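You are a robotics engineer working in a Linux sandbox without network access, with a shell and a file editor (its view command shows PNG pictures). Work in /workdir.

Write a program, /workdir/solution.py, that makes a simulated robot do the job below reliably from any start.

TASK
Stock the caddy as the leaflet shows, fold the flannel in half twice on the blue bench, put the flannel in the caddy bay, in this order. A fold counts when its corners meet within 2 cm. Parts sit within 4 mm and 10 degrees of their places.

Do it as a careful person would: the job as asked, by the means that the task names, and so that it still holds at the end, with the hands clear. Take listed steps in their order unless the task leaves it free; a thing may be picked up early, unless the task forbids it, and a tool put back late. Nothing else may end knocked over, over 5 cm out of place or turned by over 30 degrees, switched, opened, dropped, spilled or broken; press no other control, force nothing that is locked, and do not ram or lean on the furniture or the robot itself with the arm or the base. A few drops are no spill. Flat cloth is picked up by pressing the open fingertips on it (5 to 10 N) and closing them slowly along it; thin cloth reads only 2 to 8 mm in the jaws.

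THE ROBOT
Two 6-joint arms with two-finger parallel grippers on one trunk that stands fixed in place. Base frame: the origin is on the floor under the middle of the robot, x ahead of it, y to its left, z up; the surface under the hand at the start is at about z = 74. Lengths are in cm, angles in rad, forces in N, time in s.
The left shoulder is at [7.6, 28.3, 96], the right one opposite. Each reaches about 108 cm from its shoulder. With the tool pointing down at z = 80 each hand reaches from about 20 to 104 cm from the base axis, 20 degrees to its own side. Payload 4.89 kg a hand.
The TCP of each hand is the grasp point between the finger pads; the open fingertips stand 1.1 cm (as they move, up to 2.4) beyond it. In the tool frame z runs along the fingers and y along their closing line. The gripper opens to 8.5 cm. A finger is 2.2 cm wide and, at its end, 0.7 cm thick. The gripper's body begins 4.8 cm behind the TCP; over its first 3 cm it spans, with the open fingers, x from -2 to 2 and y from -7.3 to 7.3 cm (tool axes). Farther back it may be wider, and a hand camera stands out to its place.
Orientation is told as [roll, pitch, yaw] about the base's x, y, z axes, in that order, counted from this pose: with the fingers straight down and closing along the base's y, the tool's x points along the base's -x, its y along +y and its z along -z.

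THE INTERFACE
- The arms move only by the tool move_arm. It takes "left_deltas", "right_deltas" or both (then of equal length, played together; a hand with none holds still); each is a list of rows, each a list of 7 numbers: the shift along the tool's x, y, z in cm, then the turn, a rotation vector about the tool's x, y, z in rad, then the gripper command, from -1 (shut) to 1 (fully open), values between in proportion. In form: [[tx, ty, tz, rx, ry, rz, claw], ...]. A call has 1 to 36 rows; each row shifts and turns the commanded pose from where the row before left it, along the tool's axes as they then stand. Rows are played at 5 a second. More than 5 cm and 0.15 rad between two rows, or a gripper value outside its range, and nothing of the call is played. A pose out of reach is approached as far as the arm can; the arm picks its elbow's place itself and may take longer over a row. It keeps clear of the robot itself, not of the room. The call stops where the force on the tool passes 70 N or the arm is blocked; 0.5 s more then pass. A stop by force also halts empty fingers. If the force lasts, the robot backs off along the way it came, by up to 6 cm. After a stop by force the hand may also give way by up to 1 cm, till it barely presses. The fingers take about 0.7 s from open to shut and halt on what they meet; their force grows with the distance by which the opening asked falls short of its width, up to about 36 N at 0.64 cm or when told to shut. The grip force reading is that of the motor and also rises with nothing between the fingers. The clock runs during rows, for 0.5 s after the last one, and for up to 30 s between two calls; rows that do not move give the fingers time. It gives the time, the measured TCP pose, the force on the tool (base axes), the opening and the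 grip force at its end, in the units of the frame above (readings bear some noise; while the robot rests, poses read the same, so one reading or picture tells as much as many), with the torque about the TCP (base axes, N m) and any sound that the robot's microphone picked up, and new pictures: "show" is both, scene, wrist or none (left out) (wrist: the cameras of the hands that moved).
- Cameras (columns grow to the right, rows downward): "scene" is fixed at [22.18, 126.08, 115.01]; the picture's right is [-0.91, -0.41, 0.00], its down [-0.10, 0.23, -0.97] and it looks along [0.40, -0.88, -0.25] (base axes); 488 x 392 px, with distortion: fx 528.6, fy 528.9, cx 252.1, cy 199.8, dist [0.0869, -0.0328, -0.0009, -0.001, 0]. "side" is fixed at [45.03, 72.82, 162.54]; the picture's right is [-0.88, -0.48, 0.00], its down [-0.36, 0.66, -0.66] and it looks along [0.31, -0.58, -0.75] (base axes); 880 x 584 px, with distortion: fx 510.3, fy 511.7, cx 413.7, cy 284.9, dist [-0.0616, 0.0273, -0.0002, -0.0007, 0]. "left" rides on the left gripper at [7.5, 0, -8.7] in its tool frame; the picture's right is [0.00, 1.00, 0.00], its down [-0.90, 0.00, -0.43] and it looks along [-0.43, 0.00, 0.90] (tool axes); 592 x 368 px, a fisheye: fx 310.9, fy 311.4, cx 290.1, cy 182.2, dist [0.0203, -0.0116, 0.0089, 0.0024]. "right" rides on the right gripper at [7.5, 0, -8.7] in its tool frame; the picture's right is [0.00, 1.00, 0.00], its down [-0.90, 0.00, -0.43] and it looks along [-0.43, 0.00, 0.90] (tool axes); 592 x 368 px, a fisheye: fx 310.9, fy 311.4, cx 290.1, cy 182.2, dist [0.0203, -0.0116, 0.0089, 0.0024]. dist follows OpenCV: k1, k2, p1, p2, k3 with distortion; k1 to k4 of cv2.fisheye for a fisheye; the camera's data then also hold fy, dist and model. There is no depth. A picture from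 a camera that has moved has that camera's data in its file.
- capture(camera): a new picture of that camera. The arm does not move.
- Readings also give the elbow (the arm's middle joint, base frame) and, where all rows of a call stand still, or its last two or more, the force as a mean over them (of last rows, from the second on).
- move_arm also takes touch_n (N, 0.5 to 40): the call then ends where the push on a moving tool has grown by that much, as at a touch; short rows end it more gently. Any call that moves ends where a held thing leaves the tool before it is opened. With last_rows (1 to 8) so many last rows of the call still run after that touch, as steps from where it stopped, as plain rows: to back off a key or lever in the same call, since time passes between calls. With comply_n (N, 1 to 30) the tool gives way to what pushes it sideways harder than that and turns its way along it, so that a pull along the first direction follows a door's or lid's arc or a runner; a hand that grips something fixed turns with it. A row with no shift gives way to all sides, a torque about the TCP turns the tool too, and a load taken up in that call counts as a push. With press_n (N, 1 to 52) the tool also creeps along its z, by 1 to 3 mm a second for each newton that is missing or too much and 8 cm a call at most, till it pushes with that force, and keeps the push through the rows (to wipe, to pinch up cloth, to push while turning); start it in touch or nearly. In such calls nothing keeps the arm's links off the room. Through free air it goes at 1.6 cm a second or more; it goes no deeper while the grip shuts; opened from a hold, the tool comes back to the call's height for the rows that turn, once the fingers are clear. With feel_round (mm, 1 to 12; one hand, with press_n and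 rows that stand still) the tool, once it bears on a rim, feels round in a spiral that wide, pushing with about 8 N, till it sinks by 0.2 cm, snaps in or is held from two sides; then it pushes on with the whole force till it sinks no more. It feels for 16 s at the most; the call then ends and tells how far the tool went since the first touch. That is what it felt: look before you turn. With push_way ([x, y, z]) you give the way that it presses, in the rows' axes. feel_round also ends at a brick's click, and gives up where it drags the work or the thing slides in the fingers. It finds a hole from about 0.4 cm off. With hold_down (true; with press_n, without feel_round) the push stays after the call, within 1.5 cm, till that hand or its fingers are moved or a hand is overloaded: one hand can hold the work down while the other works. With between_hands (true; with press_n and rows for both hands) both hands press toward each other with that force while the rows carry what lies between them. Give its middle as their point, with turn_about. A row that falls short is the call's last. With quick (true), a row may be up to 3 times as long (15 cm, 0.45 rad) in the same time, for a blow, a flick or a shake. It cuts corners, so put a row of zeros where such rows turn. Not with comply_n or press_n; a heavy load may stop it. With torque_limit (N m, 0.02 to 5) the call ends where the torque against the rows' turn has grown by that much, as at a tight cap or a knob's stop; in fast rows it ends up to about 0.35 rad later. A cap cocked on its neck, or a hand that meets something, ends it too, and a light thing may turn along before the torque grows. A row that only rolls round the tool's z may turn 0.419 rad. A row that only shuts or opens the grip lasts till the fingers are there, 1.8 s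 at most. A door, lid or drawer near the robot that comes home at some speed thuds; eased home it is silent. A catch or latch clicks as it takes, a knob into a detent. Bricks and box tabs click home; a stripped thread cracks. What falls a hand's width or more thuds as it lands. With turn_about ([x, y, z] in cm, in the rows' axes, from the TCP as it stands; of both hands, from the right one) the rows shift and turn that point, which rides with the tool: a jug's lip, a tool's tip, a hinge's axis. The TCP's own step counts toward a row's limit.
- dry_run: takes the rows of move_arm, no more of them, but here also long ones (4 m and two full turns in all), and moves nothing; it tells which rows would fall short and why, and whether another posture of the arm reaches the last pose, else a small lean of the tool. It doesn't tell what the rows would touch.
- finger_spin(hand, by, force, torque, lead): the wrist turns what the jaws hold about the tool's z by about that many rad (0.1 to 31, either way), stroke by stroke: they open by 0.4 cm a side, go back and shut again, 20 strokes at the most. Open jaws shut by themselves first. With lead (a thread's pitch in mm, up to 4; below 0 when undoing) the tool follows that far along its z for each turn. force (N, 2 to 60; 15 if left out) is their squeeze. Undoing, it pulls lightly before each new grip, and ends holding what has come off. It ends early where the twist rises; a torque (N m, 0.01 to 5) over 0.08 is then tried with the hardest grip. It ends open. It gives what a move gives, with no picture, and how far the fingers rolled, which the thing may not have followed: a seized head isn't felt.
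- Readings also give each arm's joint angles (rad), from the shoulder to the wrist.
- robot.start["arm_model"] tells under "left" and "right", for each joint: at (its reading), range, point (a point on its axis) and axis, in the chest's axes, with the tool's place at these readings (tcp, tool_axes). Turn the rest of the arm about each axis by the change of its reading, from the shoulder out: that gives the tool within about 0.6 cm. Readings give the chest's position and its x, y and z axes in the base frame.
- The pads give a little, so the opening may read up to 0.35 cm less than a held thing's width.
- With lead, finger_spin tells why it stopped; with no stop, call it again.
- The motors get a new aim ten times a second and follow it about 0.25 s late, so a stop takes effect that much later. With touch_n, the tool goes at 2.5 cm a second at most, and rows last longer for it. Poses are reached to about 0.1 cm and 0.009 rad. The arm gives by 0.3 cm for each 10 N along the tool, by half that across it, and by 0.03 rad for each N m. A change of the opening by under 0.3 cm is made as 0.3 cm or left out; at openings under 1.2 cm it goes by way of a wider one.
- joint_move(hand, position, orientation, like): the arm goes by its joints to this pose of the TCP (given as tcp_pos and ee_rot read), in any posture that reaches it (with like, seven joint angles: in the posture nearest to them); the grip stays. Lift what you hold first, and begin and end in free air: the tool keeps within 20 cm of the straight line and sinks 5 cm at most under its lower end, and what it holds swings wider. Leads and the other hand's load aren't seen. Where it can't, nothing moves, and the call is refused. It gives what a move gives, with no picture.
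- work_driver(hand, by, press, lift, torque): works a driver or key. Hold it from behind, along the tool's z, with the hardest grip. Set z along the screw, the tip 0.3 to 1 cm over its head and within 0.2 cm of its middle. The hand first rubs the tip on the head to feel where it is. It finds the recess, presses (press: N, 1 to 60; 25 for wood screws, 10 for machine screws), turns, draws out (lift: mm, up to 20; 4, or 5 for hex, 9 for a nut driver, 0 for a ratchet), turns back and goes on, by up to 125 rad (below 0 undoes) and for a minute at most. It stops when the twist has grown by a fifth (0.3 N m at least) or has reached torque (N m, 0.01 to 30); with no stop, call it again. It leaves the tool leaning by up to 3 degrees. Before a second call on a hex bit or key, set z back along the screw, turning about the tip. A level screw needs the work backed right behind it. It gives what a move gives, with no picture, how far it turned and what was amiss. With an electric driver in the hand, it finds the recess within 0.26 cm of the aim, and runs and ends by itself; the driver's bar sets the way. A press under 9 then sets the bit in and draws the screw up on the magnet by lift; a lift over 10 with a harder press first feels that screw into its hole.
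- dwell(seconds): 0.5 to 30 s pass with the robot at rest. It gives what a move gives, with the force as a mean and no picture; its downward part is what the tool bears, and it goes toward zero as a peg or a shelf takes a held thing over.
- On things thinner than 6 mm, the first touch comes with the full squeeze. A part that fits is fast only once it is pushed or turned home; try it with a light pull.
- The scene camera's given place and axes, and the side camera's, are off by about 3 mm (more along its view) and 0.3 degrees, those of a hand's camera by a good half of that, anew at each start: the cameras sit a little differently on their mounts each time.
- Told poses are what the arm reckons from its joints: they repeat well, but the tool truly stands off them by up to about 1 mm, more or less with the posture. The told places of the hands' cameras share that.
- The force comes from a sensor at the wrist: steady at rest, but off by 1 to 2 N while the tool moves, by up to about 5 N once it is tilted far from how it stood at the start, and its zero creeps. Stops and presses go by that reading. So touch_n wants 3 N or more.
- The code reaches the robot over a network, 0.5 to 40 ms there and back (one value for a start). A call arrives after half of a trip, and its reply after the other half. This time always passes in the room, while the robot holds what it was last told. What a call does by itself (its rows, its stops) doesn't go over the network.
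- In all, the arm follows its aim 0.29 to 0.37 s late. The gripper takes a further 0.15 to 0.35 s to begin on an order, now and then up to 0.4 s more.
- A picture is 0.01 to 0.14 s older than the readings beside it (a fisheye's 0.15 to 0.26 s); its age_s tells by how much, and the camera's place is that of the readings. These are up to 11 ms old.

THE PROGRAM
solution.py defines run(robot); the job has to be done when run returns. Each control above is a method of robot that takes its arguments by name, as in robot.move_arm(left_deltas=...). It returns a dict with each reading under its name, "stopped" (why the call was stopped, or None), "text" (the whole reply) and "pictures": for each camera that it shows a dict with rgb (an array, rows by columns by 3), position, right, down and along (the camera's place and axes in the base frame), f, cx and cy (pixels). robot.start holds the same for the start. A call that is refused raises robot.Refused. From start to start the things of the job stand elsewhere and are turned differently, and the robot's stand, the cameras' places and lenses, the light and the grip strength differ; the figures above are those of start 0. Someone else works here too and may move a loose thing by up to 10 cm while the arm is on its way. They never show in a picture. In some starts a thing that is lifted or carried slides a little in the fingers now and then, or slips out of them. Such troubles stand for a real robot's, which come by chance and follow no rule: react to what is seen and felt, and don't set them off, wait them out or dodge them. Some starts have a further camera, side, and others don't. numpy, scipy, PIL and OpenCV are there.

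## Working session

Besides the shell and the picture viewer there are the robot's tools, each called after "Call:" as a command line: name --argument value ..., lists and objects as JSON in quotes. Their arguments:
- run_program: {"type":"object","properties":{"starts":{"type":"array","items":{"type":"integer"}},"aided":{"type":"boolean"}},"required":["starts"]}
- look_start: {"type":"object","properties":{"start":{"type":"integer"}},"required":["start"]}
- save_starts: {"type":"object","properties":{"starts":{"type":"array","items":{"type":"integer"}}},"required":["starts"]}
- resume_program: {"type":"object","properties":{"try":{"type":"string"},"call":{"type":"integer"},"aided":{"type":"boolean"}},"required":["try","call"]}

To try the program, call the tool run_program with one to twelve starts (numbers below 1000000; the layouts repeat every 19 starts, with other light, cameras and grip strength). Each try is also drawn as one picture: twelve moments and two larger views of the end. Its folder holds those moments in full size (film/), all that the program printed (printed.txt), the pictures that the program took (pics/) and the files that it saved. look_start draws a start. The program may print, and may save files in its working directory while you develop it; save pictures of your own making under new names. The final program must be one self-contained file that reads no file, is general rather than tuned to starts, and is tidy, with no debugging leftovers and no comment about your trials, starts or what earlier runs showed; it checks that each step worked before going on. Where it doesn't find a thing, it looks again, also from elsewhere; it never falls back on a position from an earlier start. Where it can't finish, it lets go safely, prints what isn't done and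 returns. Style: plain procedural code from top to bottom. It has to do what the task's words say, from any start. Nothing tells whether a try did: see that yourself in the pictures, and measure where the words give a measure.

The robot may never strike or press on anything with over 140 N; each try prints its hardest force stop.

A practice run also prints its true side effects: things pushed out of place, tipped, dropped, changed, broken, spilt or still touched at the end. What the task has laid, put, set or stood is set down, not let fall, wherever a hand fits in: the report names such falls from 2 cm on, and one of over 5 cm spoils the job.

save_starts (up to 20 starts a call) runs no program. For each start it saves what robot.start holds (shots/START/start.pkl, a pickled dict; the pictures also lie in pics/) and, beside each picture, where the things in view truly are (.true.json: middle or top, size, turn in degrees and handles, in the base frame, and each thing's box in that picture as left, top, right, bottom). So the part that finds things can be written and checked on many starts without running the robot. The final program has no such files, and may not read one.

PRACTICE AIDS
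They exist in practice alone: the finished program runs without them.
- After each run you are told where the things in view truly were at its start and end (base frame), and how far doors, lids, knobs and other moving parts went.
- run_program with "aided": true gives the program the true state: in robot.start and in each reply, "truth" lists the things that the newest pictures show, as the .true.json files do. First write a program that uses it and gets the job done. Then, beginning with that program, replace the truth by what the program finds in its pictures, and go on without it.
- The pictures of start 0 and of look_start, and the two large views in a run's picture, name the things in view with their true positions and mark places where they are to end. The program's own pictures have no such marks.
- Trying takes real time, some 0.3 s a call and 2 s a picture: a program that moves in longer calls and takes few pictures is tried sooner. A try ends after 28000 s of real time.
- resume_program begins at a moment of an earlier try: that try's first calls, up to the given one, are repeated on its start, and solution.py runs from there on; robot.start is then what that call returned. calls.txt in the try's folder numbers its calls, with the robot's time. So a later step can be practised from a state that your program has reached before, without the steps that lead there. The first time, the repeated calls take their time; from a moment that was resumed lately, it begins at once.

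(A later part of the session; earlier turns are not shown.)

```bash
cd /workdir; cat src/e_flannel.py src/f_handle.py
```

```text
# ---------------------------------------------------------------- seeing the flannel

SHORT_SIDE, LONG_SIDE = 29.4, 33.0
STRIDE = 0.1
INSET = 4.0


def flannel_mask(view):
    """The flannel's pixels. Its sheen is as pale as the caddy's wood, so before the caddy only full orange counts."""
    warm = view["colour"][..., 0] - view["colour"][..., 2]
    level = np.maximum(cv2.dilate(warm, disc(4)), 0.5 * np.exp(view["light"]))
    solid = (warm > 0.45 * level) | (view["red"] - view["blue"] > 0.9)
    orange = cv2.morphologyEx(coloured(view, "flannel").astype(np.uint8), cv2.MORPH_OPEN, disc(2)) > 0
    caddy = hull_mask(view, caddy_clouds(), 4)
    pale = cv2.morphologyEx(((view["red"] > 0.4) & (view["blue"] < -0.25) & ~caddy).astype(np.uint8), cv2.MORPH_OPEN, disc(2))
    labels, count = ndimage.label(solid & (cv2.dilate(pale | orange, disc(5)) > 0) & view["seen"])
    votes = np.bincount(labels[orange & (view["red"] > 0.62)], minlength=count + 1) * (np.arange(count + 1) > 0)
    return ndimage.binary_fill_holes(labels == votes.argmax()) & (votes.max() > 60)


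def flannel_outline(views):
    """Evenly spaced points round the flannel, anticlockwise, and whether bare bench is seen beside each."""
    masks = [flannel_mask(view) for view in views]
    spots = np.vstack([on_level(view, np.argwhere(mask)[::9, ::-1], BENCH_Z) for view, mask in zip(views, masks)])
    if len(spots) < 30:
        raise Trouble("the flannel is not in sight")
    origin = np.median(spots, 0) - [35.0, 35.0, -0.1]
    cells = origin + STRIDE * np.stack([*np.mgrid[:700, :700], np.zeros((700, 700))], -1)
    cloth, bare = False, False
    for view, mask in zip(views, masks):
        pixels = project(view, cells)
        share = sample(cv2.GaussianBlur(mask.astype(np.float32), (0, 0), 0.7), pixels)
        blue = cv2.dilate(((view["red"] - view["blue"] < 0.25) & (view["light"] > -0.9) & view["seen"]).astype(np.uint8), disc(3))
        clear = cv2.erode(view["seen"].astype(np.uint8), disc(4), borderValue=0)
        cloth, bare = cloth | (share > 0.5), bare | ((share <= 0.5) & (sample(blue & clear, pixels) > 0.5))
    sheet = largest((cv2.morphologyEx(cloth.astype(np.uint8), cv2.MORPH_CLOSE, disc(10)) > 0) & ~bare).astype(np.uint8)
    if sheet.sum() * STRIDE ** 2 < 10:
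        raise Trouble("the flannel is not in sight")
    border = max(cv2.findContours(sheet, cv2.RETR_EXTERNAL, cv2.CHAIN_APPROX_NONE)[0], key=len)[:, 0]
    if cv2.contourArea(border, True) > 0:
        border = border[::-1]
    real = sample(cv2.dilate(bare.astype(np.uint8), disc(2)), border)
    points = origin[:2] + STRIDE * ndimage.gaussian_filter1d(border[:, ::-1].astype(float), 1.5, axis=0, mode="wrap")
    run = np.r_[0, np.cumsum(np.linalg.norm(np.diff(points, axis=0), axis=1))]
    even = np.arange(0, run[-1], STRIDE)
    return np.stack([np.interp(even, run, axis) for axis in points.T], 1), np.interp(even, run, real) > 0.99


def fit_line(points):
    """A point on the line, its direction from the first point to the last, and the scatter about it."""
    middle = points.mean(0)
    _, sizes, directions = np.linalg.svd(points - middle, full_matrices=False)
    return middle, directions[0] * np.sign(directions[0] @ (points[-1] - points[0])), sizes[1] / math.sqrt(len(points))


def straight_run(points, real, index, way, skip):
    """The line that the outline follows from `skip` points past the index on, and for how long."""
    cells = (index + way * np.arange(skip, 300)) % len(points)
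    line, length = fit_line(points[cells[:20]]), 20
    for end in range(25, len(cells), 5):
        longer = fit_line(points[cells[:end]])
        stray = abs((points[cells[end]] - longer[0]) @ across(longer[1]))
        if longer[2] > 0.06 + 0.0012 * end or stray > 0.25 + 0.003 * end or not real[cells[end]]:
            break
        line, length = longer if end <= 70 else line, end
    return (*line, (skip + length) * STRIDE, real[cells[:20]].mean())


def corner_at(points, real, index, skip):
    """The corner that two straight runs make round this point, or None."""
    first, out, rough, length, seen = straight_run(points, real, index, 1, skip)
    second, home, other_rough, other_length, other_seen = straight_run(points, real, index, -1, skip)
    angle = wrap(bearing(home) - bearing(out))
    if not 0.6 < angle < 2.3 or min(seen, other_seen) < 0.7 or not real[index]:
        return None
    apex = first + out * np.linalg.solve(np.array([out, -home]).T, second - first)[0]
    inward = unit(out + home)
    blunt = ((points[(index + np.arange(-20, 21)) % len(points)] - apex) @ inward).min()
    score = (0.1 * min(length, 8) + 0.1 * min(other_length, 8) - 2.0 * abs(angle - math.pi / 2)
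             - 0.6 * abs(blunt - 0.25) - 3.0 * (rough + other_rough) - 0.01 * (skip - 8))
    return {"apex": apex, "tip": apex + (blunt - 0.2) * inward, "inward": inward, "arms": (out, home),
            "lengths": (length, other_length), "angle": angle, "blunt": blunt, "score": score}


def find_corners(points, real):
    """Places where the outline looks like a corner of the sheet, the likeliest first."""
    back, ahead = points - np.roll(points, 25, 0), np.roll(points, -25, 0) - points
    turn = wrap(np.arctan2(ahead[:, 1], ahead[:, 0]) - np.arctan2(back[:, 1], back[:, 0]))
    corners = []
    for index in np.nonzero((turn == ndimage.maximum_filter1d(turn, 41, mode="wrap")) & (turn > 0.7))[0]:
        fits = [corner for corner in (corner_at(points, real, index, skip) for skip in (8, 22)) if corner]
        corners += sorted(fits, key=lambda corner: -corner["score"])[:1]
    return sorted(corners, key=lambda corner: -corner["score"])


def inward_ways(points):
    """The way into the cloth at each point of the outline."""
    along = np.roll(points, -10, 0) - np.roll(points, 10, 0)
    return along[:, ::-1] * [-1, 1] / (np.linalg.norm(along, axis=1, keepdims=True) + 1e-9)


def find_edges(points, real):
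    """Edges of the sheet that the outline follows from a corner on.

    Each has a spot (xy, way inward) beside the corner and one as far along as it shows, and how far these are from the corners.
    """
    inward = inward_ways(points)
    corners = [corner for corner in find_corners(points, real) if corner["score"] > -0.4 and abs(corner["angle"] - math.pi / 2) < 0.4]
    edges = []
    for corner, index in ((corner, index) for corner in corners for index in (0, 1)):
        arm = corner["arms"][index]
        normal = across(arm) * (1 - 2 * index)
        run, off = (points - corner["apex"]) @ arm, (points - corner["apex"]) @ normal
        follows = real & (np.abs(off) < 0.7 + 0.08 * run) & (inward @ normal > 0.85) & (run < LONG_SIDE + 1)
        steady = ndimage.uniform_filter1d(follows.astype(float), 25, mode="wrap") > 0.9
        if not (steady & (np.abs(run - INSET) < 1.0)).any():
            continue
        gaps = [(other, other["apex"] - corner["apex"]) for other in corners]
        ends = [other for other, gap in gaps if SHORT_SIDE - 2.5 < np.linalg.norm(gap) < LONG_SIDE + 1
                and min(unit(gap) @ arm, -unit(gap) @ other["arms"][1 - index]) > 0.97]
        shown = run[follows].max()
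        aims = [corner["apex"] + INSET * arm, corner["apex"] + min(shown - 1.3, max(SHORT_SIDE - INSET, shown - INSET + 0.5)) * arm]
        if ends:
            aims[1] = ends[0]["apex"] + INSET * ends[0]["arms"][1 - index]
        picks = [np.argmin(np.linalg.norm(points - aim, axis=1) + 100 * ~steady) for aim in aims]
        insets = [np.linalg.norm(points[pick] - end["apex"]) for pick, end in zip(picks, [corner] + ends)]
        whole = len(insets) == 2 and max(insets) < INSET + 1.5
        edges.append({"spots": [(points[pick], unit(inward[pick] + normal)) for pick in picks], "insets": insets, "whole": whole,
                      "span": np.linalg.norm(points[picks[0]] - points[picks[1]]),
                      "score": min(end["score"] for end in [corner] + (ends[:1] if whole else []))})
    return edges


def note_room(views):
    """Keeps a map of how far each place is from the things on the bench and from its edge."""
    cloth = np.any([to_map(view, flannel_mask(view)) > 0.5 for view in views], 0)
    free = bare_bench(views) | (cv2.dilate(cloth.astype(np.uint8), disc(2)) > 0)
    sightings = np.sum([to_map(view, cv2.erode(view["seen"].astype(np.uint8), disc(3), borderValue=0)) > 0.5 for view in views], 0)
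    state["free"] = free | (state.get("free", sightings == 0) & (sightings < 2))
    taken = cv2.morphologyEx((state["top"] & ~state["free"]).astype(np.uint8), cv2.MORPH_OPEN, disc(5)) > 0
    taken |= caddy_map(0.0)
    state["room"] = depth_inside(~taken) - depth_inside(taken)
    state["inside"] = depth_inside(state["top"]) - depth_inside(~state["top"])


def watching_pose(hand, xy, distance):
    """A pose that has this place in the middle of the picture's free part."""
    for lean in np.arange(0.0, 1.0, 0.05):
        axes = tool_axes(0.0, lean * outward(hand, xy))
        position = at_height(xy, BENCH_Z) - distance * axes @ unit([-0.23, 0.0, 1.0]) - axes @ CAMERA_AT
        if spare_reach(hand, position, axes) > 1.5:
            return position, axes
    raise Trouble("a place on the bench is out of reach")


def overview():
    """The flannel's outline as both hands see it from above."""
    for _ in range(3):
        xy = state["flannel"]
        goals = {hand: watching_pose(hand, [xy[0], np.clip(xy[1] + 11 * SIDE[hand], *sorted((-10 * SIDE[hand], 50 * SIDE[hand])))], 45.0)
                 for hand in HANDS}
        travel({hand: [(*goals[hand], OPEN)] for hand in HANDS}, step=4.8, rest=2)
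        views = [look(hand) for hand in HANDS]
        try:
            points, real = flannel_outline(views)
        except Trouble:
            views = survey()
            points, real = flannel_outline(views)
        state["flannel"] = (points.min(0) + points.max(0)) / 2
        if np.linalg.norm(state["flannel"] - xy) < 7:
            break
    note_room(views)
    ft("overview")  #DEV
    return points, real
# ---------------------------------------------------------------- handling the flannel

TIP = 2.4
NIP = 3.6
LIP = 0.75
LAYER = 0.11
AHEAD = np.array([1.0, 0.0])
LEFT = np.array([0.0, 1.0])


def tip_of(hand):
    return place_of(hand) + TIP * axes_of(hand)[:, 2]


def yaw_of(hand):
    return yaw_and_lean(axes_of(hand))[0]


def holds(hand):
    return state["asked"][hand] == 0 and opening(hand) > 0.045


def standing(xy, height, yaw, lean):
    axes = tool_axes(yaw, lean)
    return at_height(xy, BENCH_Z + height) - TIP * axes[:, 2], axes


def tip_pose(hand, xy, height, yaw, tilt=(0.0, 0.0)):
    """The pose that has the fingertips there, tilted as asked, and leaning outward no more than the arm needs."""
    away = outward(hand, xy)
    plane = bearing(away) + 0.17 * SIDE[hand]
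    yaw = np.clip(yaw, max(plane - 2.7, -3.0), min(plane + 2.7, 3.0))
    for short in range(30):
        for lean in np.arange(0.0, 1.2, 0.02):
            if lean and np.linalg.norm(tilt + lean * away) > min(0.62 + 0.03 * height, 1.1):
                break
            pose = standing(xy[:2] - short * away, height, yaw, tilt + lean * away)
            if spare_reach(hand, *pose) > 1.5:
                return pose
    raise Trouble("the flannel is out of reach")


def tip_poses(points):
    """Poses for (xy, height, yaw, tilt) of one hand or both; two hands lean apart as far as they must to keep clear."""
    middle = np.mean([point[0][:2] for point in points.values()], 0)
    for apart in np.arange(0.0, 0.65, 0.05):
        poses = {hand: tip_pose(hand, xy, height, yaw, tilt + apart * unit(middle - xy[:2]))
                 for hand, (xy, height, yaw, tilt) in points.items()}
        if len(poses) == 1 or gap_between(*(arm_balls(hand, *pose) for hand, pose in poses.items())) > 1.5:
            return poses
    raise Trouble("the arms would meet")


def guide(ways, **options):
    """Takes the fingertips through lists of (xy, height over the bench, yaw, tilt)."""
    stages = [tip_poses(dict(zip(ways, points))) for points in zip(*ways.values())]
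    return travel({hand: [stage[hand] for stage in stages] for hand in ways}, **options)


def carry(ways, step=2.5, rest=1):
    """Guides the fingertips, and checks that the flannel came along."""
    arrived = guide(ways, step=step, rest=rest)
    if not all(holds(hand) for hand in ways):
        raise Trouble("the flannel slipped out of the fingers")
    if not arrived:
        raise Trouble("an arm was stopped while it carried the flannel")


def pinch_choices(hand, xy, inward, yaw_wish, turns, slope):
    """(cost, pose) for the ways to stand both fingertips round this place, closing along `inward` but for a turn."""
    choices = []
    for turn in turns:
        for flip in (-math.pi / 2, math.pi / 2):
            yaw = wrap(bearing(inward) + flip + turn)
            for lean in np.arange(-0.56, 0.57, 0.07):
                position, axes = standing(xy, 0.0, yaw, lean * heading(yaw) + slope * inward)
                if abs(yaw) < 2.9 and abs(yaw - yaw_wish) < 3.7 and spare_reach(hand, position + 3 * UP, axes) > 0.7:
                    choices.append((abs(turn) + abs(lean) + 2 * lean ** 2 + 0.1 * abs(yaw - yaw_wish), (position, axes)))
    return sorted(choices, key=lambda choice: choice[0])


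def plan_pinch(spots, yaw_wishes, nip=NIP, layers=1, turns=(0.0,)):
    """The cheapest way to pinch the flannel's edge at (xy, way inward) with one hand or both, as (cost, poses).

    One fingertip comes down on the bench just outside the edge, the other on the cloth.
    """
    tips = np.array([xy - LIP * inward for xy, inward in spots.values()])
    room = np.minimum(map_value(state["room"], tips), 3.0 * map_value(state["inside"], tips))
    crowding = 0.4 * np.maximum(5.0 - room, 0).sum() if room.min() > 1.2 else math.inf
    choices = {hand: pinch_choices(hand, xy + (nip / 2 - LIP) * inward, inward, yaw_wishes[hand], turns, layers * LAYER / nip)[:40]
               for hand, (xy, inward) in spots.items()}
    if len(spots) == 1:
        return next(((cost + crowding, {hand: pose}) for hand in spots for cost, pose in choices[hand]), (math.inf, None))
    left, right = ([(cost, pose, arm_balls(hand, *pose)) for cost, pose in choices[hand]] for hand in HANDS)
    for first, second in sorted(((first, second) for first in left for second in right), key=lambda pair: pair[0][0] + pair[1][0]):
        if gap_between(first[2], second[2]) > 1.5:
            return first[0] + second[0] + crowding, {"left": first[1], "right": second[1]}
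    return math.inf, None


def pinch(poses, width, press):
    """Presses the open fingertips on the cloth and closes them slowly. Gives the hands that caught none of it."""
    for hand, (position, axes) in poses.items():
        move(hand, position - 0.6 * UP, axes, step=0.3, touch_n=3.0)
    hs = {h: round(place_of(h)[2] - poses[h][0][2], 2) for h in poses}  #DEV
    widths = [width, width, *np.arange(width, 0.8, -0.35), 0.0, 0.0]
    play({hand: [(*state["pose"][hand], opened) for opened in widths] for hand in poses}, press_n=press)
    for h in poses: log("PINCH", h, tip_of(h)[:2], width, "h", hs[h], "w", opening(h), state["reply"][h + "_grip_force"], "ypl", np.r_[yaw_and_lean(axes_of(h))])  #DEV
    return [hand for hand in poses if not holds(hand)]


def come_over(poses, width, height):
    """Brings the open hands, each from its own side, to `height` above these poses."""
    aside = 7.0 * (len(poses) - 1) * np.array([0, 1, 0])
    first = tip_poses({hand: (position + TIP * axes[:, 2] + SIDE[hand] * aside, height + 7.0, *yaw_and_lean(axes))
                       for hand, (position, axes) in poses.items()})
    if not travel({hand: [(*first[hand], width), (position + height * UP, axes)] for hand, (position, axes) in poses.items()}, step=3.5, rest=2):
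        raise Trouble("an arm was stopped on its way to the flannel")


def edge_shift(hand, xy, inward):
    """Looks how far inward of this place the flannel's edge really is."""
    points, real = flannel_outline([look(hand)])
    depth, aside = (points - xy) @ inward, (points - xy) @ across(inward)
    near = real & (np.abs(depth) < 2.0) & (np.abs(aside) < 1.2)
    if near.sum() < 8:
        raise Trouble("the flannel is not where it was")
    log("edge shift", hand, depth[near].min().round(2), np.median(depth[near]).round(2))  #DEV
    return np.percentile(depth[near], 20)


def take(spots, poses, nip=NIP, press=7.0):
    """Pinches the flannel's edge with each of these hands, a second time harder where the first catches nothing."""
    if poses is None:
        raise Trouble("the flannel is out of reach")
    state.update({("inward", hand): bearing(inward) for hand, (_, inward) in spots.items()})
    come_over(poses, nip, 6.5)
    poses = {hand: (position + at_height(edge_shift(hand, *spots[hand]) * spots[hand][1], 0.0), axes) for hand, (position, axes) in poses.items()}
    travel({hand: [(position + 2.5 * UP,)] for hand, (position, _) in poses.items()}, step=1.5)
    missed = pinch(poses, nip, press)
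    if missed:
        travel({hand: [(place_of(hand) + 1.5 * UP,), (None, None, nip + 1.0)] for hand in missed}, step=1.5, rest=2)
        missed = pinch({hand: poses[hand] for hand in missed}, nip + 1.0, press + 3.0)
    if missed:
        raise Trouble("the fingers did not catch the flannel")


def release(*hands):
    """Opens the fingers and draws them back off the cloth."""
    travel({hand: [(None, None, 1.4), (place_of(hand) + 0.4 * UP, None, 2.8)] for hand in hands}, rest=3)
    travel({hand: [(place_of(hand) - 3.0 * axes_of(hand)[:, 2] + UP,)] for hand in hands}, step=1.8)
    aside = 6.0 * (len(hands) - 1)
    guide({hand: [(tip_of(hand)[:2] + aside * SIDE[hand] * LEFT, 13.0, yaw_of(hand), 0.0)] for hand in hands}, step=2.5)


def best_place(footprint, sweep, reached):
    """Where a footprint lies clear and on the bench, with a clear sweep, and each hand reaches its point of it; as (score, xy)."""
    places = MAP_XY[::4, ::4].reshape(-1, 2)
    places = places[map_value(state["inside"], places, -9.0) > 0]
    room = map_value(state["room"], places[:, None] + np.vstack([footprint, sweep]), 9.0).min(1)
    inside = map_value(state["inside"], places[:, None] + footprint, -9.0).min(1)
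    far = np.max([np.linalg.norm(places + offset - shoulder(hand)[:2], axis=1) for hand, offset in reached], 0)
    score = np.minimum(room, 4.0) + 2 * np.minimum(inside, 2.5) - 0.02 * far - 0.2 * np.maximum(far - 90, 0) - 2 * np.maximum(far - 102, 0)
    log("   place", places[score.argmax()], "room %.1f inside %.1f far %.0f" % (room[score.argmax()], inside[score.argmax()], far[score.argmax()]))  #DEV
    return score.max(), places[score.argmax()]


def strip(way, runs, half_widths):
    """Points that cover a shape which lies along `way` and has these half widths."""
    return np.array([run * way + side * across(way) for run in np.linspace(runs[0], runs[-1], 2 + int((runs[-1] - runs[0]) / 2))
                     for side in np.linspace(-1, 1, 11) * np.interp(run, runs, half_widths)])


def hold_of(hands, xy, angle):
    """How the hands hold an edge whose middle is at xy and whose cloth lies toward `angle`: (offset aside, yaw against it)."""
    return {hand: ((tip_of(hand)[:2] - xy) @ across(heading(angle)), yaw_of(hand) - angle) for hand in hands}


def swing(hold, stages, **options):
    """Carries the held edge through stages of (xy of its middle, height, angle of the way into the cloth, tilt)."""
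    carry({hand: [(xy + aside * across(heading(angle)), height, angle + yaw, tilt * heading(angle))
                  for xy, height, angle, tilt in stages] for hand, (aside, yaw) in hold.items()}, **options)
    state.update({("inward", hand): stages[-1][2] for hand in hold})


def hang(hold, start, angle, goal, new_angle, height, tilt=0.0):
    """Lifts the held edge until the cloth hangs free, turns it and brings it to `goal`."""
    peeled = start + 0.3 * min(height, 22.0) * heading(angle)
    stages = [(start + 1.5 * heading(angle), 5.0, angle, 0.0), (peeled, min(height, 22.0), angle, 0.0)]
    stages += [(peeled + share * (goal - peeled), height + 2.0, angle + share * (new_angle - angle), share * tilt) for share in (0.25, 0.5, 0.75, 1.0)]
    swing(hold, stages + [(goal, height, new_angle, tilt)], rest=4)
    ft("hang", True)  #DEV


def drag_down(hold, end, angle, free, floor=0.0, spare=5.0, tilts=(0.0, 0.5)):
    """Lays down the cloth that hangs `free` below the fingertips, so that it trails toward `angle` from `end`."""
    stages = ((0.55 * free + 0.8 * spare, 0.55 * free, 0.33), (0.6 * spare, 2.2, 1.0), (0.0, 1.2, 1.0))
    swing(hold, [(end + run * heading(angle), floor + height, angle, np.interp(share, (0, 1), tilts)) for run, height, share in stages],
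          step=0.8 + free / 22)
```

```bash
cd /workdir; cat src/g_spread.py src/h_fold.py; cat dev/tlib.py dev/e26.py dev/e25.py dev/m1.py; cat build.py lg.sh show.py off.py
```

```text
# ---------------------------------------------------------------- spreading the flannel

def plan_pair(pair, nip=NIP, layers=1, turns=(0.0,)):
    """The cheapest way for both hands to take these two spots and then stand side by side, as (cost, spots, poses)."""
    options = [(math.inf, None, None)]
    for first, second in (pair, pair[::-1]):
        turn = wrap(bearing(first[0] - second[0]) - math.pi / 2)
        if abs(turn) < 1.8:
            spots = {"left": first, "right": second}
            cost, poses = plan_pinch(spots, {hand: turn - SIDE[hand] * math.pi / 2 for hand in HANDS}, nip, layers, turns)
            options.append((cost + 0.3 * abs(turn), spots, poses))
    return min(options, key=lambda option: option[0])


def pair_hold(inward):
    """The middle between the hands, the angle from there into the cloth, and how they hold it."""
    gap = (tip_of("left") - tip_of("right"))[:2]
    middle, angle = tip_of("right")[:2] + gap / 2, bearing(across(gap) * np.sign(across(gap) @ inward))
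    return middle, angle, hold_of(HANDS, middle, angle)


def lay_out(inward, free, width):
    """Hangs the flannel from both hands and drags it down onto the bench, flat as far as this hold allows."""
    middle, angle, hold = pair_hold(inward)
    plans = []
    for slant in np.arange(-0.9, 1.0, 0.3):
        way = np.sign(hold["left"][0]) * heading(slant)
        footprint = strip(way, (-2.0, free), (width / 2,) * 2)
        reached = [(hand, run * way + aside * across(way)) for hand, (aside, _) in hold.items() for run in (0.0, free + 6.0)]
        score, end = best_place(footprint, footprint + 3.0 * way, reached)
        plans.append((score - abs(slant), end, angle + wrap(bearing(way) - angle)))
    _, end, new_angle = max(plans, key=lambda plan: plan[0])
    log("lay", end, round(new_angle, 2), round(_, 1))  #DEV
    state["flannel"] = end + free / 2 * heading(new_angle)
    hang(hold, middle, angle, end + (free + 6.0) * heading(new_angle), new_angle, free + 2.5)
    drag_down(hold, end, new_angle, free)
    release(*HANDS)


def draw_out(hand):
    """Hangs the flannel from one hand and drags it down toward that hand's side. Gives the way that it trails."""
    plans = []
    for slant in (0.7, 1.0, 1.3, 1.6):
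        way = -heading(SIDE[hand] * slant)
        footprint = strip(way, (0.0, 24.0, 38.0), (3.0, 9.0, 5.0))
        score, end = best_place(footprint, footprint + 3.0 * way, [(hand, 0.0 * way), (hand, 43.0 * way), (OTHER[hand], 38.0 * way)])
        plans.append((score + slant, end, way))
    _, end, way = max(plans, key=lambda plan: plan[0])
    log("draw", hand, end, way, round(_, 1))  #DEV
    state["flannel"] = end + 19.0 * way
    start, angle = tip_of(hand)[:2], state["inward", hand]
    new_angle = angle + wrap(bearing(way) - angle + yaw_of(hand)) - yaw_of(hand)
    hold = hold_of([hand], start, angle)
    hang(hold, start, angle, end + 43.0 * way, new_angle, 42.0)
    drag_down(hold, end, new_angle, 38.0, tilts=(0.0, 0.2))
    return way


def plan_single(hands, points, real, aims):
    """The best pinch on the outline near one of the (aim, merit) and clear of all corners, as (spots, poses)."""
    inward, tips = inward_ways(points), [corner["tip"] for corner in find_corners(points, real)] + [np.zeros(2)]
    usable = ndimage.minimum_filter1d(real, 21, mode="wrap") & (np.linalg.norm(points[:, None] - tips, axis=-1).min(1) > INSET)
    worth = np.max([merit - 0.5 * np.linalg.norm(points - aim, axis=1) for aim, merit in aims], 0)
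    options = [(-math.inf, None, None)]
    for index in sorted(np.nonzero(usable)[0][::10], key=lambda index: -worth[index]):
        for hand in hands if worth[index] > max(option[0] for option in options) else ():
            spots = {hand: (points[index], inward[index])}
            cost, poses = plan_pinch(spots, {hand: 0.0}, turns=(0.0, -0.3, 0.3, -0.6, 0.6))
            options.append((worth[index] - cost - 0.02 * abs(points[index][1] - 30 * SIDE[hand]), spots, poses))
    return max(options, key=lambda option: option[0])[1:]


def beside_corners(points, real, near=None):
    """(aim, merit) on the edges that leave the outline's corners, the farther from the tip the better."""
    return [(corner["apex"] + np.clip(length - 2.0, INSET, 8.0) * arm, corner["score"] + 0.15 * min(length, 10.0))
            for corner in find_corners(points, real) if near is None or np.linalg.norm(corner["tip"] - near) < 4.0
            for arm, length in zip(corner["arms"], corner["lengths"])]


def open_out(points, real):
    """Draws the flannel out long, takes its far end with the other hand and lays it down with one fold, so that edges show."""
    spots, poses = plan_single(HANDS, points, real, beside_corners(points, real) + [(points[points[:, 0].argmin()], -2.0)])
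    for least in (33.0, 30.0, 25.0):
        if spots is None:
            raise Trouble("no edge of the flannel is in reach")
        hand, = spots
        park(OTHER[hand])
        take(spots, poses)
        way, held = draw_out(hand), tip_of(hand)[:2]
        travel({OTHER[hand]: [(*watching_pose(OTHER[hand], held + 30.0 * way, 32.0), OPEN)]}, step=4.8, rest=2)
        points, real = flannel_outline([look(OTHER[hand])])
        farthest = points[((points - held) @ way).argmax()]
        spots, poses = plan_single([OTHER[hand]], points, real, beside_corners(points, real, farthest) + [(farthest, -2.0)])
        log("KITE", round(np.linalg.norm(farthest - held), 1), farthest, spots); ft("kite")  #DEV
        if spots and np.linalg.norm(farthest - held) > least and gap_between(
                arm_balls(hand, *state["pose"][hand]), arm_balls(OTHER[hand], *poses[OTHER[hand]])) > 3.0:
            take(spots, poses)
            lay_out(AHEAD if tip_of("left")[0] + tip_of("right")[0] < 120.0 else -AHEAD, 25.0, 32.0)
            return
        release(hand)


def choose_edge(points, real):
    """The edge that is most worth taking with both hands, with its spots and poses, or None."""
    options = []
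    for edge in sorted(find_edges(points, real), key=lambda edge: -edge["span"])[:8]:
        if edge["span"] > 10.0:
            cost, spots, poses = plan_pair(edge["spots"], turns=(0.0, -0.35, 0.35))
            log("edge", [spot[0] for spot in edge["spots"]], round(edge["span"], 1), edge["whole"], round(edge["score"], 1), round(cost, 1))  #DEV
            if poses:
                options.append((min(edge["span"], 21.0) + 8.0 * edge["whole"] + 3.0 * edge["score"] - 2.0 * cost, edge, spots, poses))
    return max(options, key=lambda option: option[0])[1:] if options else None


def lower_flannel():
    """After a mishap: lays down what the hands still hold, and takes them up."""
    holding = [hand for hand in HANDS if holds(hand)]
    empty = [hand for hand in HANDS if hand not in holding]
    if empty:
        travel({hand: [(None, None, max(state["asked"][hand], 3.0))] for hand in empty}, rest=2)
        travel({hand: [(place_of(hand) - 4.0 * axes_of(hand)[:, 2] + 4.0 * UP,)] for hand in empty}, step=2.0)
        park(*empty)
    try:
        if len(holding) == 2:
            lay_out(heading(state["inward", "left"]), LONG_SIDE - 3.0, SHORT_SIDE)
        elif holding:
            draw_out(*holding)
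            release(*holding)
    except Trouble:
        travel({hand: [(at_height(place_of(hand), BENCH_Z + 6.0),)] for hand in holding}, step=2.0, touch_n=8.0)
        release(*holding)


def find_flannel():
    views = survey()
    note_room(views)
    state["flannel"] = flannel_outline(views)[0].mean(0)
# ---------------------------------------------------------------- folding the flannel

# By the number of layers: how far from the corners the hands take a side, and how wide they pinch.
FOLD_GRIPS = {1: (4.0, 3.6), 2: (3.0, 4.2)}


def fit_box(points):
    """The rectangle that the outline follows: its middle, the way of its sides that lie nearest to y, its sizes across and along that."""
    (x, y), _, degrees = cv2.minAreaRect(points.astype(np.float32))
    along = heading(math.pi / 2 + wrap(math.radians(degrees), math.pi / 2))
    frame = np.array([-across(along), along])
    local = (points - [x, y]) @ frame.T
    half = np.abs(local).max(0)
    sides = np.array([[np.median(local[(sign * local[:, axis] > half[axis] / 2) & (np.abs(local[:, 1 - axis]) < 0.7 * half[1 - axis]), axis])
                       for sign in (-1, 1)] for axis in (0, 1)])
    return np.array([x, y]) + sides.mean(1) @ frame, along, sides[:, 1] - sides[:, 0]


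def sides_of(middle, along, sizes):
    """For each side of a rectangle: its middle, the way inward, the rectangle's length that way and the side's width."""
    return [(middle - sign * sizes[axis] / 2 * way, sign * way, sizes[axis], sizes[1 - axis])
            for axis, way in enumerate((-across(along), along)) for sign in (1, -1)]


def check_fold(length, width):
    """Looks whether the flannel lies as a neat rectangle of this size, and gives that."""
    points, _ = overview()
    middle, along, sizes = fit_box(points)
    corners = middle + box_points(*[(-side / 2, side / 2) for side in sizes], (0,))[:, :2] @ np.array([-across(along), along])
    gaps = [np.linalg.norm(points - corner, axis=1).min() for corner in corners]
    log("BOX", middle, along, sizes, np.array(gaps), "wanted", length, width)  #DEV
    if (np.abs(np.sort(sizes) - sorted((length, width))).max() > 1.8 or max(gaps) > 2.5) and not state.get("lenient"):
        raise Trouble("the fold is not neat")
    return middle, along, sizes


def find_end(hands, xy, angle, width):
    """Looks for the end of the half that lies on the bench, near this guess. Gives its middle and the angle inward."""
    points, real = flannel_outline([look(hand) for hand in hands])
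    tangents = np.roll(points, -8, 0) - np.roll(points, 8, 0)
    facing = np.arctan2(tangents[:, 1], tangents[:, 0]) + math.pi / 2
    for slack in (7.0, 2.0, 0.8):
        depth, aside = (points - xy) @ heading(angle), (points - xy) @ across(heading(angle))
        end = real & (np.abs(wrap(facing - angle)) < 0.4) & (np.abs(depth) < slack) & (np.abs(aside) < width / 2 + slack / 2)
        if end.sum() * STRIDE < width / 4:
            raise Trouble("the flannel's lower half does not lie straight")
        offset, slope = least_squares(lambda line: line[0] + line[1] * aside[end] - depth[end], [np.median(depth[end]), 0.0],
                                      loss="soft_l1", f_scale=0.15).x
        flanks = [real & (np.abs(wrap(facing - angle + sign * math.pi / 2)) < 0.4) & (np.abs(depth - offset - 3.5) < 2.5)
                  & (np.abs(aside - sign * width / 2) < 4.0) for sign in (-1, 1)]
        shifts = [np.median(aside[flank] + slope * (depth[flank] - offset)) - sign * width / 2
                  for flank, sign in zip(flanks, (-1, 1)) if flank.sum() > 15]
        if not shifts:
            raise Trouble("the flannel's lower half does not lie straight")
        xy = xy + np.mean(shifts) * across(heading(angle)) + (offset + slope * np.mean(shifts)) * heading(angle)
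        angle -= math.atan(slope)
    log("END", xy, round(angle, 3), "n", end.sum(), np.array(shifts), "corners", xy + width / 2 * across(heading(angle)), xy - width / 2 * across(heading(angle)))  #DEV
    return xy, angle


def plan_grips(box, layers):
    """The cheapest way for both hands to take a side by which this rectangle can be halved: (cost, side, spots, poses, ahead)."""
    inset, nip = FOLD_GRIPS[layers]
    options = []
    for side in sides_of(*box):
        edge, inward, length, width = side
        for ahead in (1.0, -1.0):
            turn = wrap(bearing(inward * ahead))
            if length > 0.8 * width and abs(turn) < 1.7:
                spots = {hand: (edge + SIDE[hand] * ahead * (width / 2 - inset) * across(inward), inward) for hand in HANDS}
                cost, poses = plan_pinch(spots, {hand: turn - SIDE[hand] * math.pi / 2 for hand in HANDS}, nip, layers)
                options.append((cost + 0.3 * abs(turn) + 0.3 * (ahead < 0), side, spots, poses, ahead))
    return min(options, key=lambda option: option[0])


def plan_fold(length, width, span, ahead, layers):
    """Where the ends are to meet and the way from there to the crease, so that the next step finds room too."""
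    plans = []
    for slant in (-0.75, -0.5, -0.25, 0.0, 0.25, 0.5, 0.75) if layers == 1 else (-0.4, 0.0, 0.4):
        way = ahead * heading(slant)
        reached = [(hand, run * way + SIDE[hand] * ahead * span / 2 * across(way)) for hand in HANDS for run in (-4.5, 0.68 * length)]
        footprint = strip(way, (-2.0, length / 2), (width / 2 + 1.0,) * 2)
        score, end = best_place(footprint, strip(way, (-4.0, 0.62 * length), (width / 2,) * 2), reached)
        if layers == 1:
            score -= 2.0 * min(plan_grips((end + length / 4 * way, across(way), (length / 2, width)), 2)[0], 9.0)
        log("plan", slant, end, round(score, 2))  #DEV
        plans.append((score - 0.5 * abs(slant), end, way))
    return max(plans, key=lambda plan: plan[0])[1:]


def fold(box, layers):
    """Halves the flannel: hangs it by one side, drags the lower half onto the bench and brings the held half back over it.

    Gives the new rectangle, the way from the ends to the crease, and for each hand the corner that it took and where that is now.
    """
    _, (edge, inward, length, width), spots, poses, ahead = plan_grips(box, layers)
    inset, nip = FOLD_GRIPS[layers]
    end, way = plan_fold(length, width, width - 2 * inset, ahead, layers)
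    take(spots, poses, nip)
    rel("pinched", spots)  #DEV
    tuck, angle = nip - LIP, bearing(inward)
    free, hold, new_angle = length - tuck, hold_of(spots, edge, angle), angle + wrap(bearing(way) - angle)
    state["flannel"] = end + length / 4 * way
    hang(hold, edge + tuck / 2 * inward, angle, end - 4.5 * way, new_angle, free + 2.8)
    swing(hold, [(end + run * free * way, height * free, new_angle, 0.0) for run, height in ((0.38, 0.6), (0.74, 0.33))], step=2.0)
    rel("laid", spots)  #DEV
    swing(hold, [(end + run * free * way, height * free, new_angle, 0.0) for run, height in ((0.55, 0.39), (0.36, 0.36))], step=1.5, rest=2)
    rel("half", spots)  #DEV
    end, new_angle = find_end(spots, end, new_angle, width)
    way = heading(new_angle)
    swing(hold, [(end + (tuck - 0.8 + run) * way, height + 0.3 * layers, new_angle, 0.0)
                 for run, height in ((3.2, 6.2), (0.4, 2.8), (-0.2, 1.3), (0.0, 0.5))], step=1.0)
    rel("down", spots); [look(h) for h in spots]  #DEV
    release(*spots)
    return check_fold(length / 2, width), way, [(spots[hand][0], end + np.sign(hold[hand][0]) * width / 2 * across(way)) for hand in spots]


def put_in_bay(box, way, corner, nip=5.0, press=6.0, inset=3.8):
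    """Takes all layers of the folded flannel beside their open corner, and lays it square in the middle of the bay."""
    park("left")
    edge, inward, length, width = max(sides_of(*box), key=lambda side: side[1] @ way)
    spot = edge + np.sign((corner - edge) @ across(inward)) * (width / 2 - inset) * across(inward)
    spots = {"right": (spot, inward)}
    take(spots, plan_pinch(spots, {"right": 0.0}, nip, 4)[1], nip, press)
    look("right"); rel("pinched", spots)  #DEV
    trail = box[0] - spot - (nip - LIP) * inward
    angle, reach = bearing(trail), np.linalg.norm(trail)
    free = reach + (length * abs(unit(trail) @ inward) + width * abs(unit(trail) @ across(inward))) / 2
    hold = hold_of(spots, tip_of("right")[:2], angle)
    turns = [wrap(state["caddy"][2] + quarter * math.pi / 2 - bearing(inward)) + lap * 2 * math.pi for quarter in range(4) for lap in (-1, 0, 1)]
    new_angle = angle + min((turn for turn in turns if abs(yaw_of("right") + turn - 0.1) < 2.5),
                            key=lambda turn: heading(angle + turn) @ [0.3, 1.0] + 0.1 * abs(turn))
    way = heading(new_angle)
    end = from_caddy(state["caddy"], BAY_MIDDLE)[:2] - reach * way
    log("bay", end, way, free, reach)  #DEV
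    start = tip_of("right")[:2]
    swing(hold, [(start + 2.0 * heading(angle), 6.0, angle, 0.0)], step=1.0, rest=2)
    look("right"); rel("raised", spots)  #DEV
    hang(hold, start + 2.0 * heading(angle), angle, end + (free + 1.0) * way, new_angle, free + 6.0, 0.3)
    swing(hold, [(end + run * way, height, new_angle, tilt) for run, height, tilt in (
        (free + 1.0, free + 2.5, 0.3), (0.55 * free + 1.0, 0.55 * free + 1.0, 0.3), (2.0, 3.2, 0.3), (0.0, 1.8, 0.2))], step=1.2)
    look("right"); rel("laid", spots)  #DEV
    release("right")
    view_from_above("right", from_caddy(state["caddy"], BAY_MIDDLE)[:2], 22.0)
    ft("END")  #DEV


def fold_twice(box):
    box, first_way, _ = fold(box, 1)
    state["box"] = box, first_way; keep("fold1")  #DEV
    box, way, corners = fold(box, 2)
    state["box"] = box, way, min(corners, key=lambda pair: pair[0] @ first_way)[1]; keep("fold2")  #DEV
    return box, way, min(corners, key=lambda pair: pair[0] @ first_way)[1]
def flip(box, first_way, insets=(2.0, 2.8), nip=3.8, tilt=0.6, press=7.0, over=0.0):
    options = []
    for side in sides_of(*box):
        edge, inward, length, width = side
        crease = across(inward) * np.sign(across(inward) @ first_way)
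        ends = [edge - (width / 2 - insets[0]) * crease, edge + (width / 2 - insets[1]) * crease]
        for pair in (ends, ends[::-1]) if length > width else ():
            turn = wrap(bearing(pair[0] - pair[1]) - math.pi / 2)
            if abs(turn) < 1.75:
                spots = {hand: (xy, inward) for hand, xy in zip(HANDS, pair)}
                cost, poses = plan_pinch(spots, {hand: turn - SIDE[hand] * math.pi / 2 for hand in HANDS}, nip, 2)
                log("opt", edge, round(turn, 2), round(cost, 2))
                options.append((cost + 0.3 * abs(turn) + 0.4 * inward[0], side, spots, poses, crease))
    _, (edge, inward, length, width), spots, poses, crease = min(options, key=lambda option: option[0])
    take(spots, poses, nip, press)
    rel("pinched", spots); [look(h) for h in spots]
    angle, tuck = bearing(inward), nip - LIP
    hold, radius = hold_of(spots, edge, angle), (length - tuck) / 2
    end = edge + length * inward
    def arc(*phis): return [(end - radius * (1 + math.cos(phi)) * heading(angle) * 1.0, 0.8 + 0.85 * radius * math.sin(phi), angle, -tilt * max(0, (phi - 1.2) / 1.94)) for phi in phis]
    swing(hold, arc(0.35, 0.8, 1.2, 1.6), step=1.5, rest=2)
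    rel("top", spots)
    end, back = find_end(spots, end, angle + math.pi, width)
    angle += wrap(back - math.pi - angle); end = end + over * heading(angle)
    swing(hold, arc(2.0, 2.4, 2.75, 3.0) + [(end, 1.3, angle, -tilt)], step=1.2)
    rel("down", spots); [look(h) for h in spots]
    release(*spots)
    [look(h) for h in spots]
    return check_fold(length / 2, width), -heading(angle), end - width / 2 * crease
def flip(box, first_way, insets=(2.0, 2.8), nip=3.8, tilt=0.6, press=7.0, over=0.0):
    options = []
    for side in sides_of(*box):
        edge, inward, length, width = side
        crease = across(inward) * np.sign(across(inward) @ first_way)
        ends = [edge - (width / 2 - insets[0]) * crease, edge + (width / 2 - insets[1]) * crease]
        for pair in (ends, ends[::-1]) if length > width else ():
            turn = wrap(bearing(pair[0] - pair[1]) - math.pi / 2)
            if abs(turn) < 1.75:
                spots = {hand: (xy, inward) for hand, xy in zip(HANDS, pair)}
                cost, poses = plan_pinch(spots, {hand: turn - SIDE[hand] * math.pi / 2 for hand in HANDS}, nip, 2)
                log("opt", edge, round(turn, 2), round(cost, 2))
                options.append((cost + 0.3 * abs(turn) + 0.4 * inward[0], side, spots, poses, crease))
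    _, (edge, inward, length, width), spots, poses, crease = min(options, key=lambda option: option[0])
    take(spots, poses, nip, press)
    rel("pinched", spots); [look(h) for h in spots]
    angle, tuck = bearing(inward), nip - LIP
    hold, radius = hold_of(spots, edge, angle), (length - tuck) / 2
    end = edge + length * inward
    def arc(*phis): return [(end - radius * (1 + math.cos(phi)) * heading(angle) * 1.0, 0.8 + 0.85 * radius * math.sin(phi), angle, -tilt * max(0, (phi - 1.2) / 1.94)) for phi in phis]
    swing(hold, arc(0.35, 0.8, 1.2, 1.6), step=1.5, rest=2)
    rel("top", spots)
    end, back = find_end(spots, end, angle + math.pi, width)
    angle += wrap(back - math.pi - angle); end = end + over * heading(angle)
    swing(hold, arc(2.0, 2.4, 2.75, 3.0) + [(end, 1.3, angle, -tilt)], step=1.2)
    rel("down", spots); [look(h) for h in spots]
    release(*spots)
    [look(h) for h in spots]
    return check_fold(length / 2, width), -heading(angle), end - width / 2 * crease
def run(robot):
    restore(robot, "027_start0/s0339.pkl"); state["lenient"] = True
    try:
        state["box"] = flip(*state["box"]); keep("fold2")
        view_from_above("right", state["box"][0][0], 14.0)
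    except Trouble as t:
        log("END", t); ft("trouble", True); look("right"); look("left")
def run(robot):
    restore(robot, "014_start0/s0309.pkl"); state["lenient"] = True
    try:
        box = fit_box(overview()[0]); log("box", box)
        put_in_bay(*fold_twice(box))
    except Trouble as t:
        log("END", t); ft("trouble", True); look("right"); look("left")
def run(robot):
    begin(robot)
    try:
        stock_caddy()
    except Trouble as t:
        print('END', t)
    view_from_above('right', from_caddy(state['caddy'], (-9, 0))[:2], 18, 0.0)
    park('right')
import sys,glob
def build(extra=None,final=False):
    t=''.join(open(f).read() for f in sorted(glob.glob('/workdir/src/*.py')))
    if extra: t+='\n\n'+open(extra).read()
    if final: t=''.join(l for l in t.splitlines(True) if '#DEV' not in l)
    return t
if __name__=='__main__':
    a=sys.argv[1] if len(sys.argv)>1 else None
    t=build(None if a in(None,'final') else a,a=='final'); compile(t,'solution.py','exec'); open('/workdir/solution.py','w').write(t)
#!/bin/bash
# compact log: lg.sh rundir [regex]
sed 's/stopped in row \([0-9]*\).*/STOP\1/; s/err \[[^]]*\] [0-9.]* //; s/  */ /g; s/np.float64//g; s/array//g' $1/log.txt | grep -v " look " | grep -E "${2:-.}" | cut -c1-${3:-230}
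import cv2,glob,sys,os
from mont import mont
d=sys.argv[1] if len(sys.argv)>1 and sys.argv[1]!='-' else sorted(glob.glob('runs/*'))[-1]
fs=sorted(glob.glob(d+'/pics/*.png'))
sel=sys.argv[2] if len(sys.argv)>2 else ':'
fs=eval('fs[%s]'%sel) if ':' in sel else [fs[int(i)] for i in sel.split(',')]
def im(f):
    i=cv2.imread(f)
    i=cv2.resize(i[110:420,150:650],(592,368)) if 'side' in f else cv2.resize(i[60:300,60:446],(592,368)) if 'scene' in f else i
    i=cv2.convertScaleAbs(i,alpha=1.25); cv2.putText(i,os.path.basename(f)[:-4],(4,16),0,0.55,(0,255,255),1); return i
mont('v/a.png',[im(f) for f in fs],int(sys.argv[3]) if len(sys.argv)>3 else 3,float(sys.argv[4]) if len(sys.argv)>4 else 0.75)
import sys,glob,json,pickle; sys.path.insert(0,'/workdir')
import build as _b
exec(compile(_b.build(),'/workdir/all.py','exec')); open('/workdir/all.py','w').write(_b.build())
from devcam import load
from truth import truth
from mont import mont
state.update(mount={h:np.zeros(6) for h in HANDS},pose={})
CAMAX=np.array([[0,1,0],[-0.9024,0,-0.4309],[-0.4309,0,0.9024]]).T
def vpng(f,width=8.5):
    p=load(f); h='left' if 'left' in f.split('/')[-1] else 'right'
    A=np.array([p['right'],p['down'],p['along']]).T@CAMAX.T
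    return make_view(p,h,(p['position']-A@CAMERA_AT,A),width)
def vpkl(f):
    p,h,pose,w,m,T=pickle.load(open(f,'rb')); state['mount'][h]=m
    v=make_view(p,h,pose,w); v['hand']=h; v['T']={t['name']:t for t in T or []}; v['width']=w
    import re
    st=int(re.search(r'start(\d+)',f).group(1))%19; t=truth(st); b=(t if isinstance(t,dict) else {x['name']:x for x in t})['caddy bay']['top']; state['caddy']=np.array([b[0]-3.8,b[1],0,76.3])
    return v
def bgr(v,g=1.3): return cv2.convertScaleAbs(np.ascontiguousarray(v['rgb'][:,:,::-1]),alpha=g)
def outline(im,m,c):
    cv2.drawContours(im,cv2.findContours(m.astype(np.uint8),cv2.RETR_LIST,cv2.CHAIN_APPROX_NONE)[0],-1,c,1)
```

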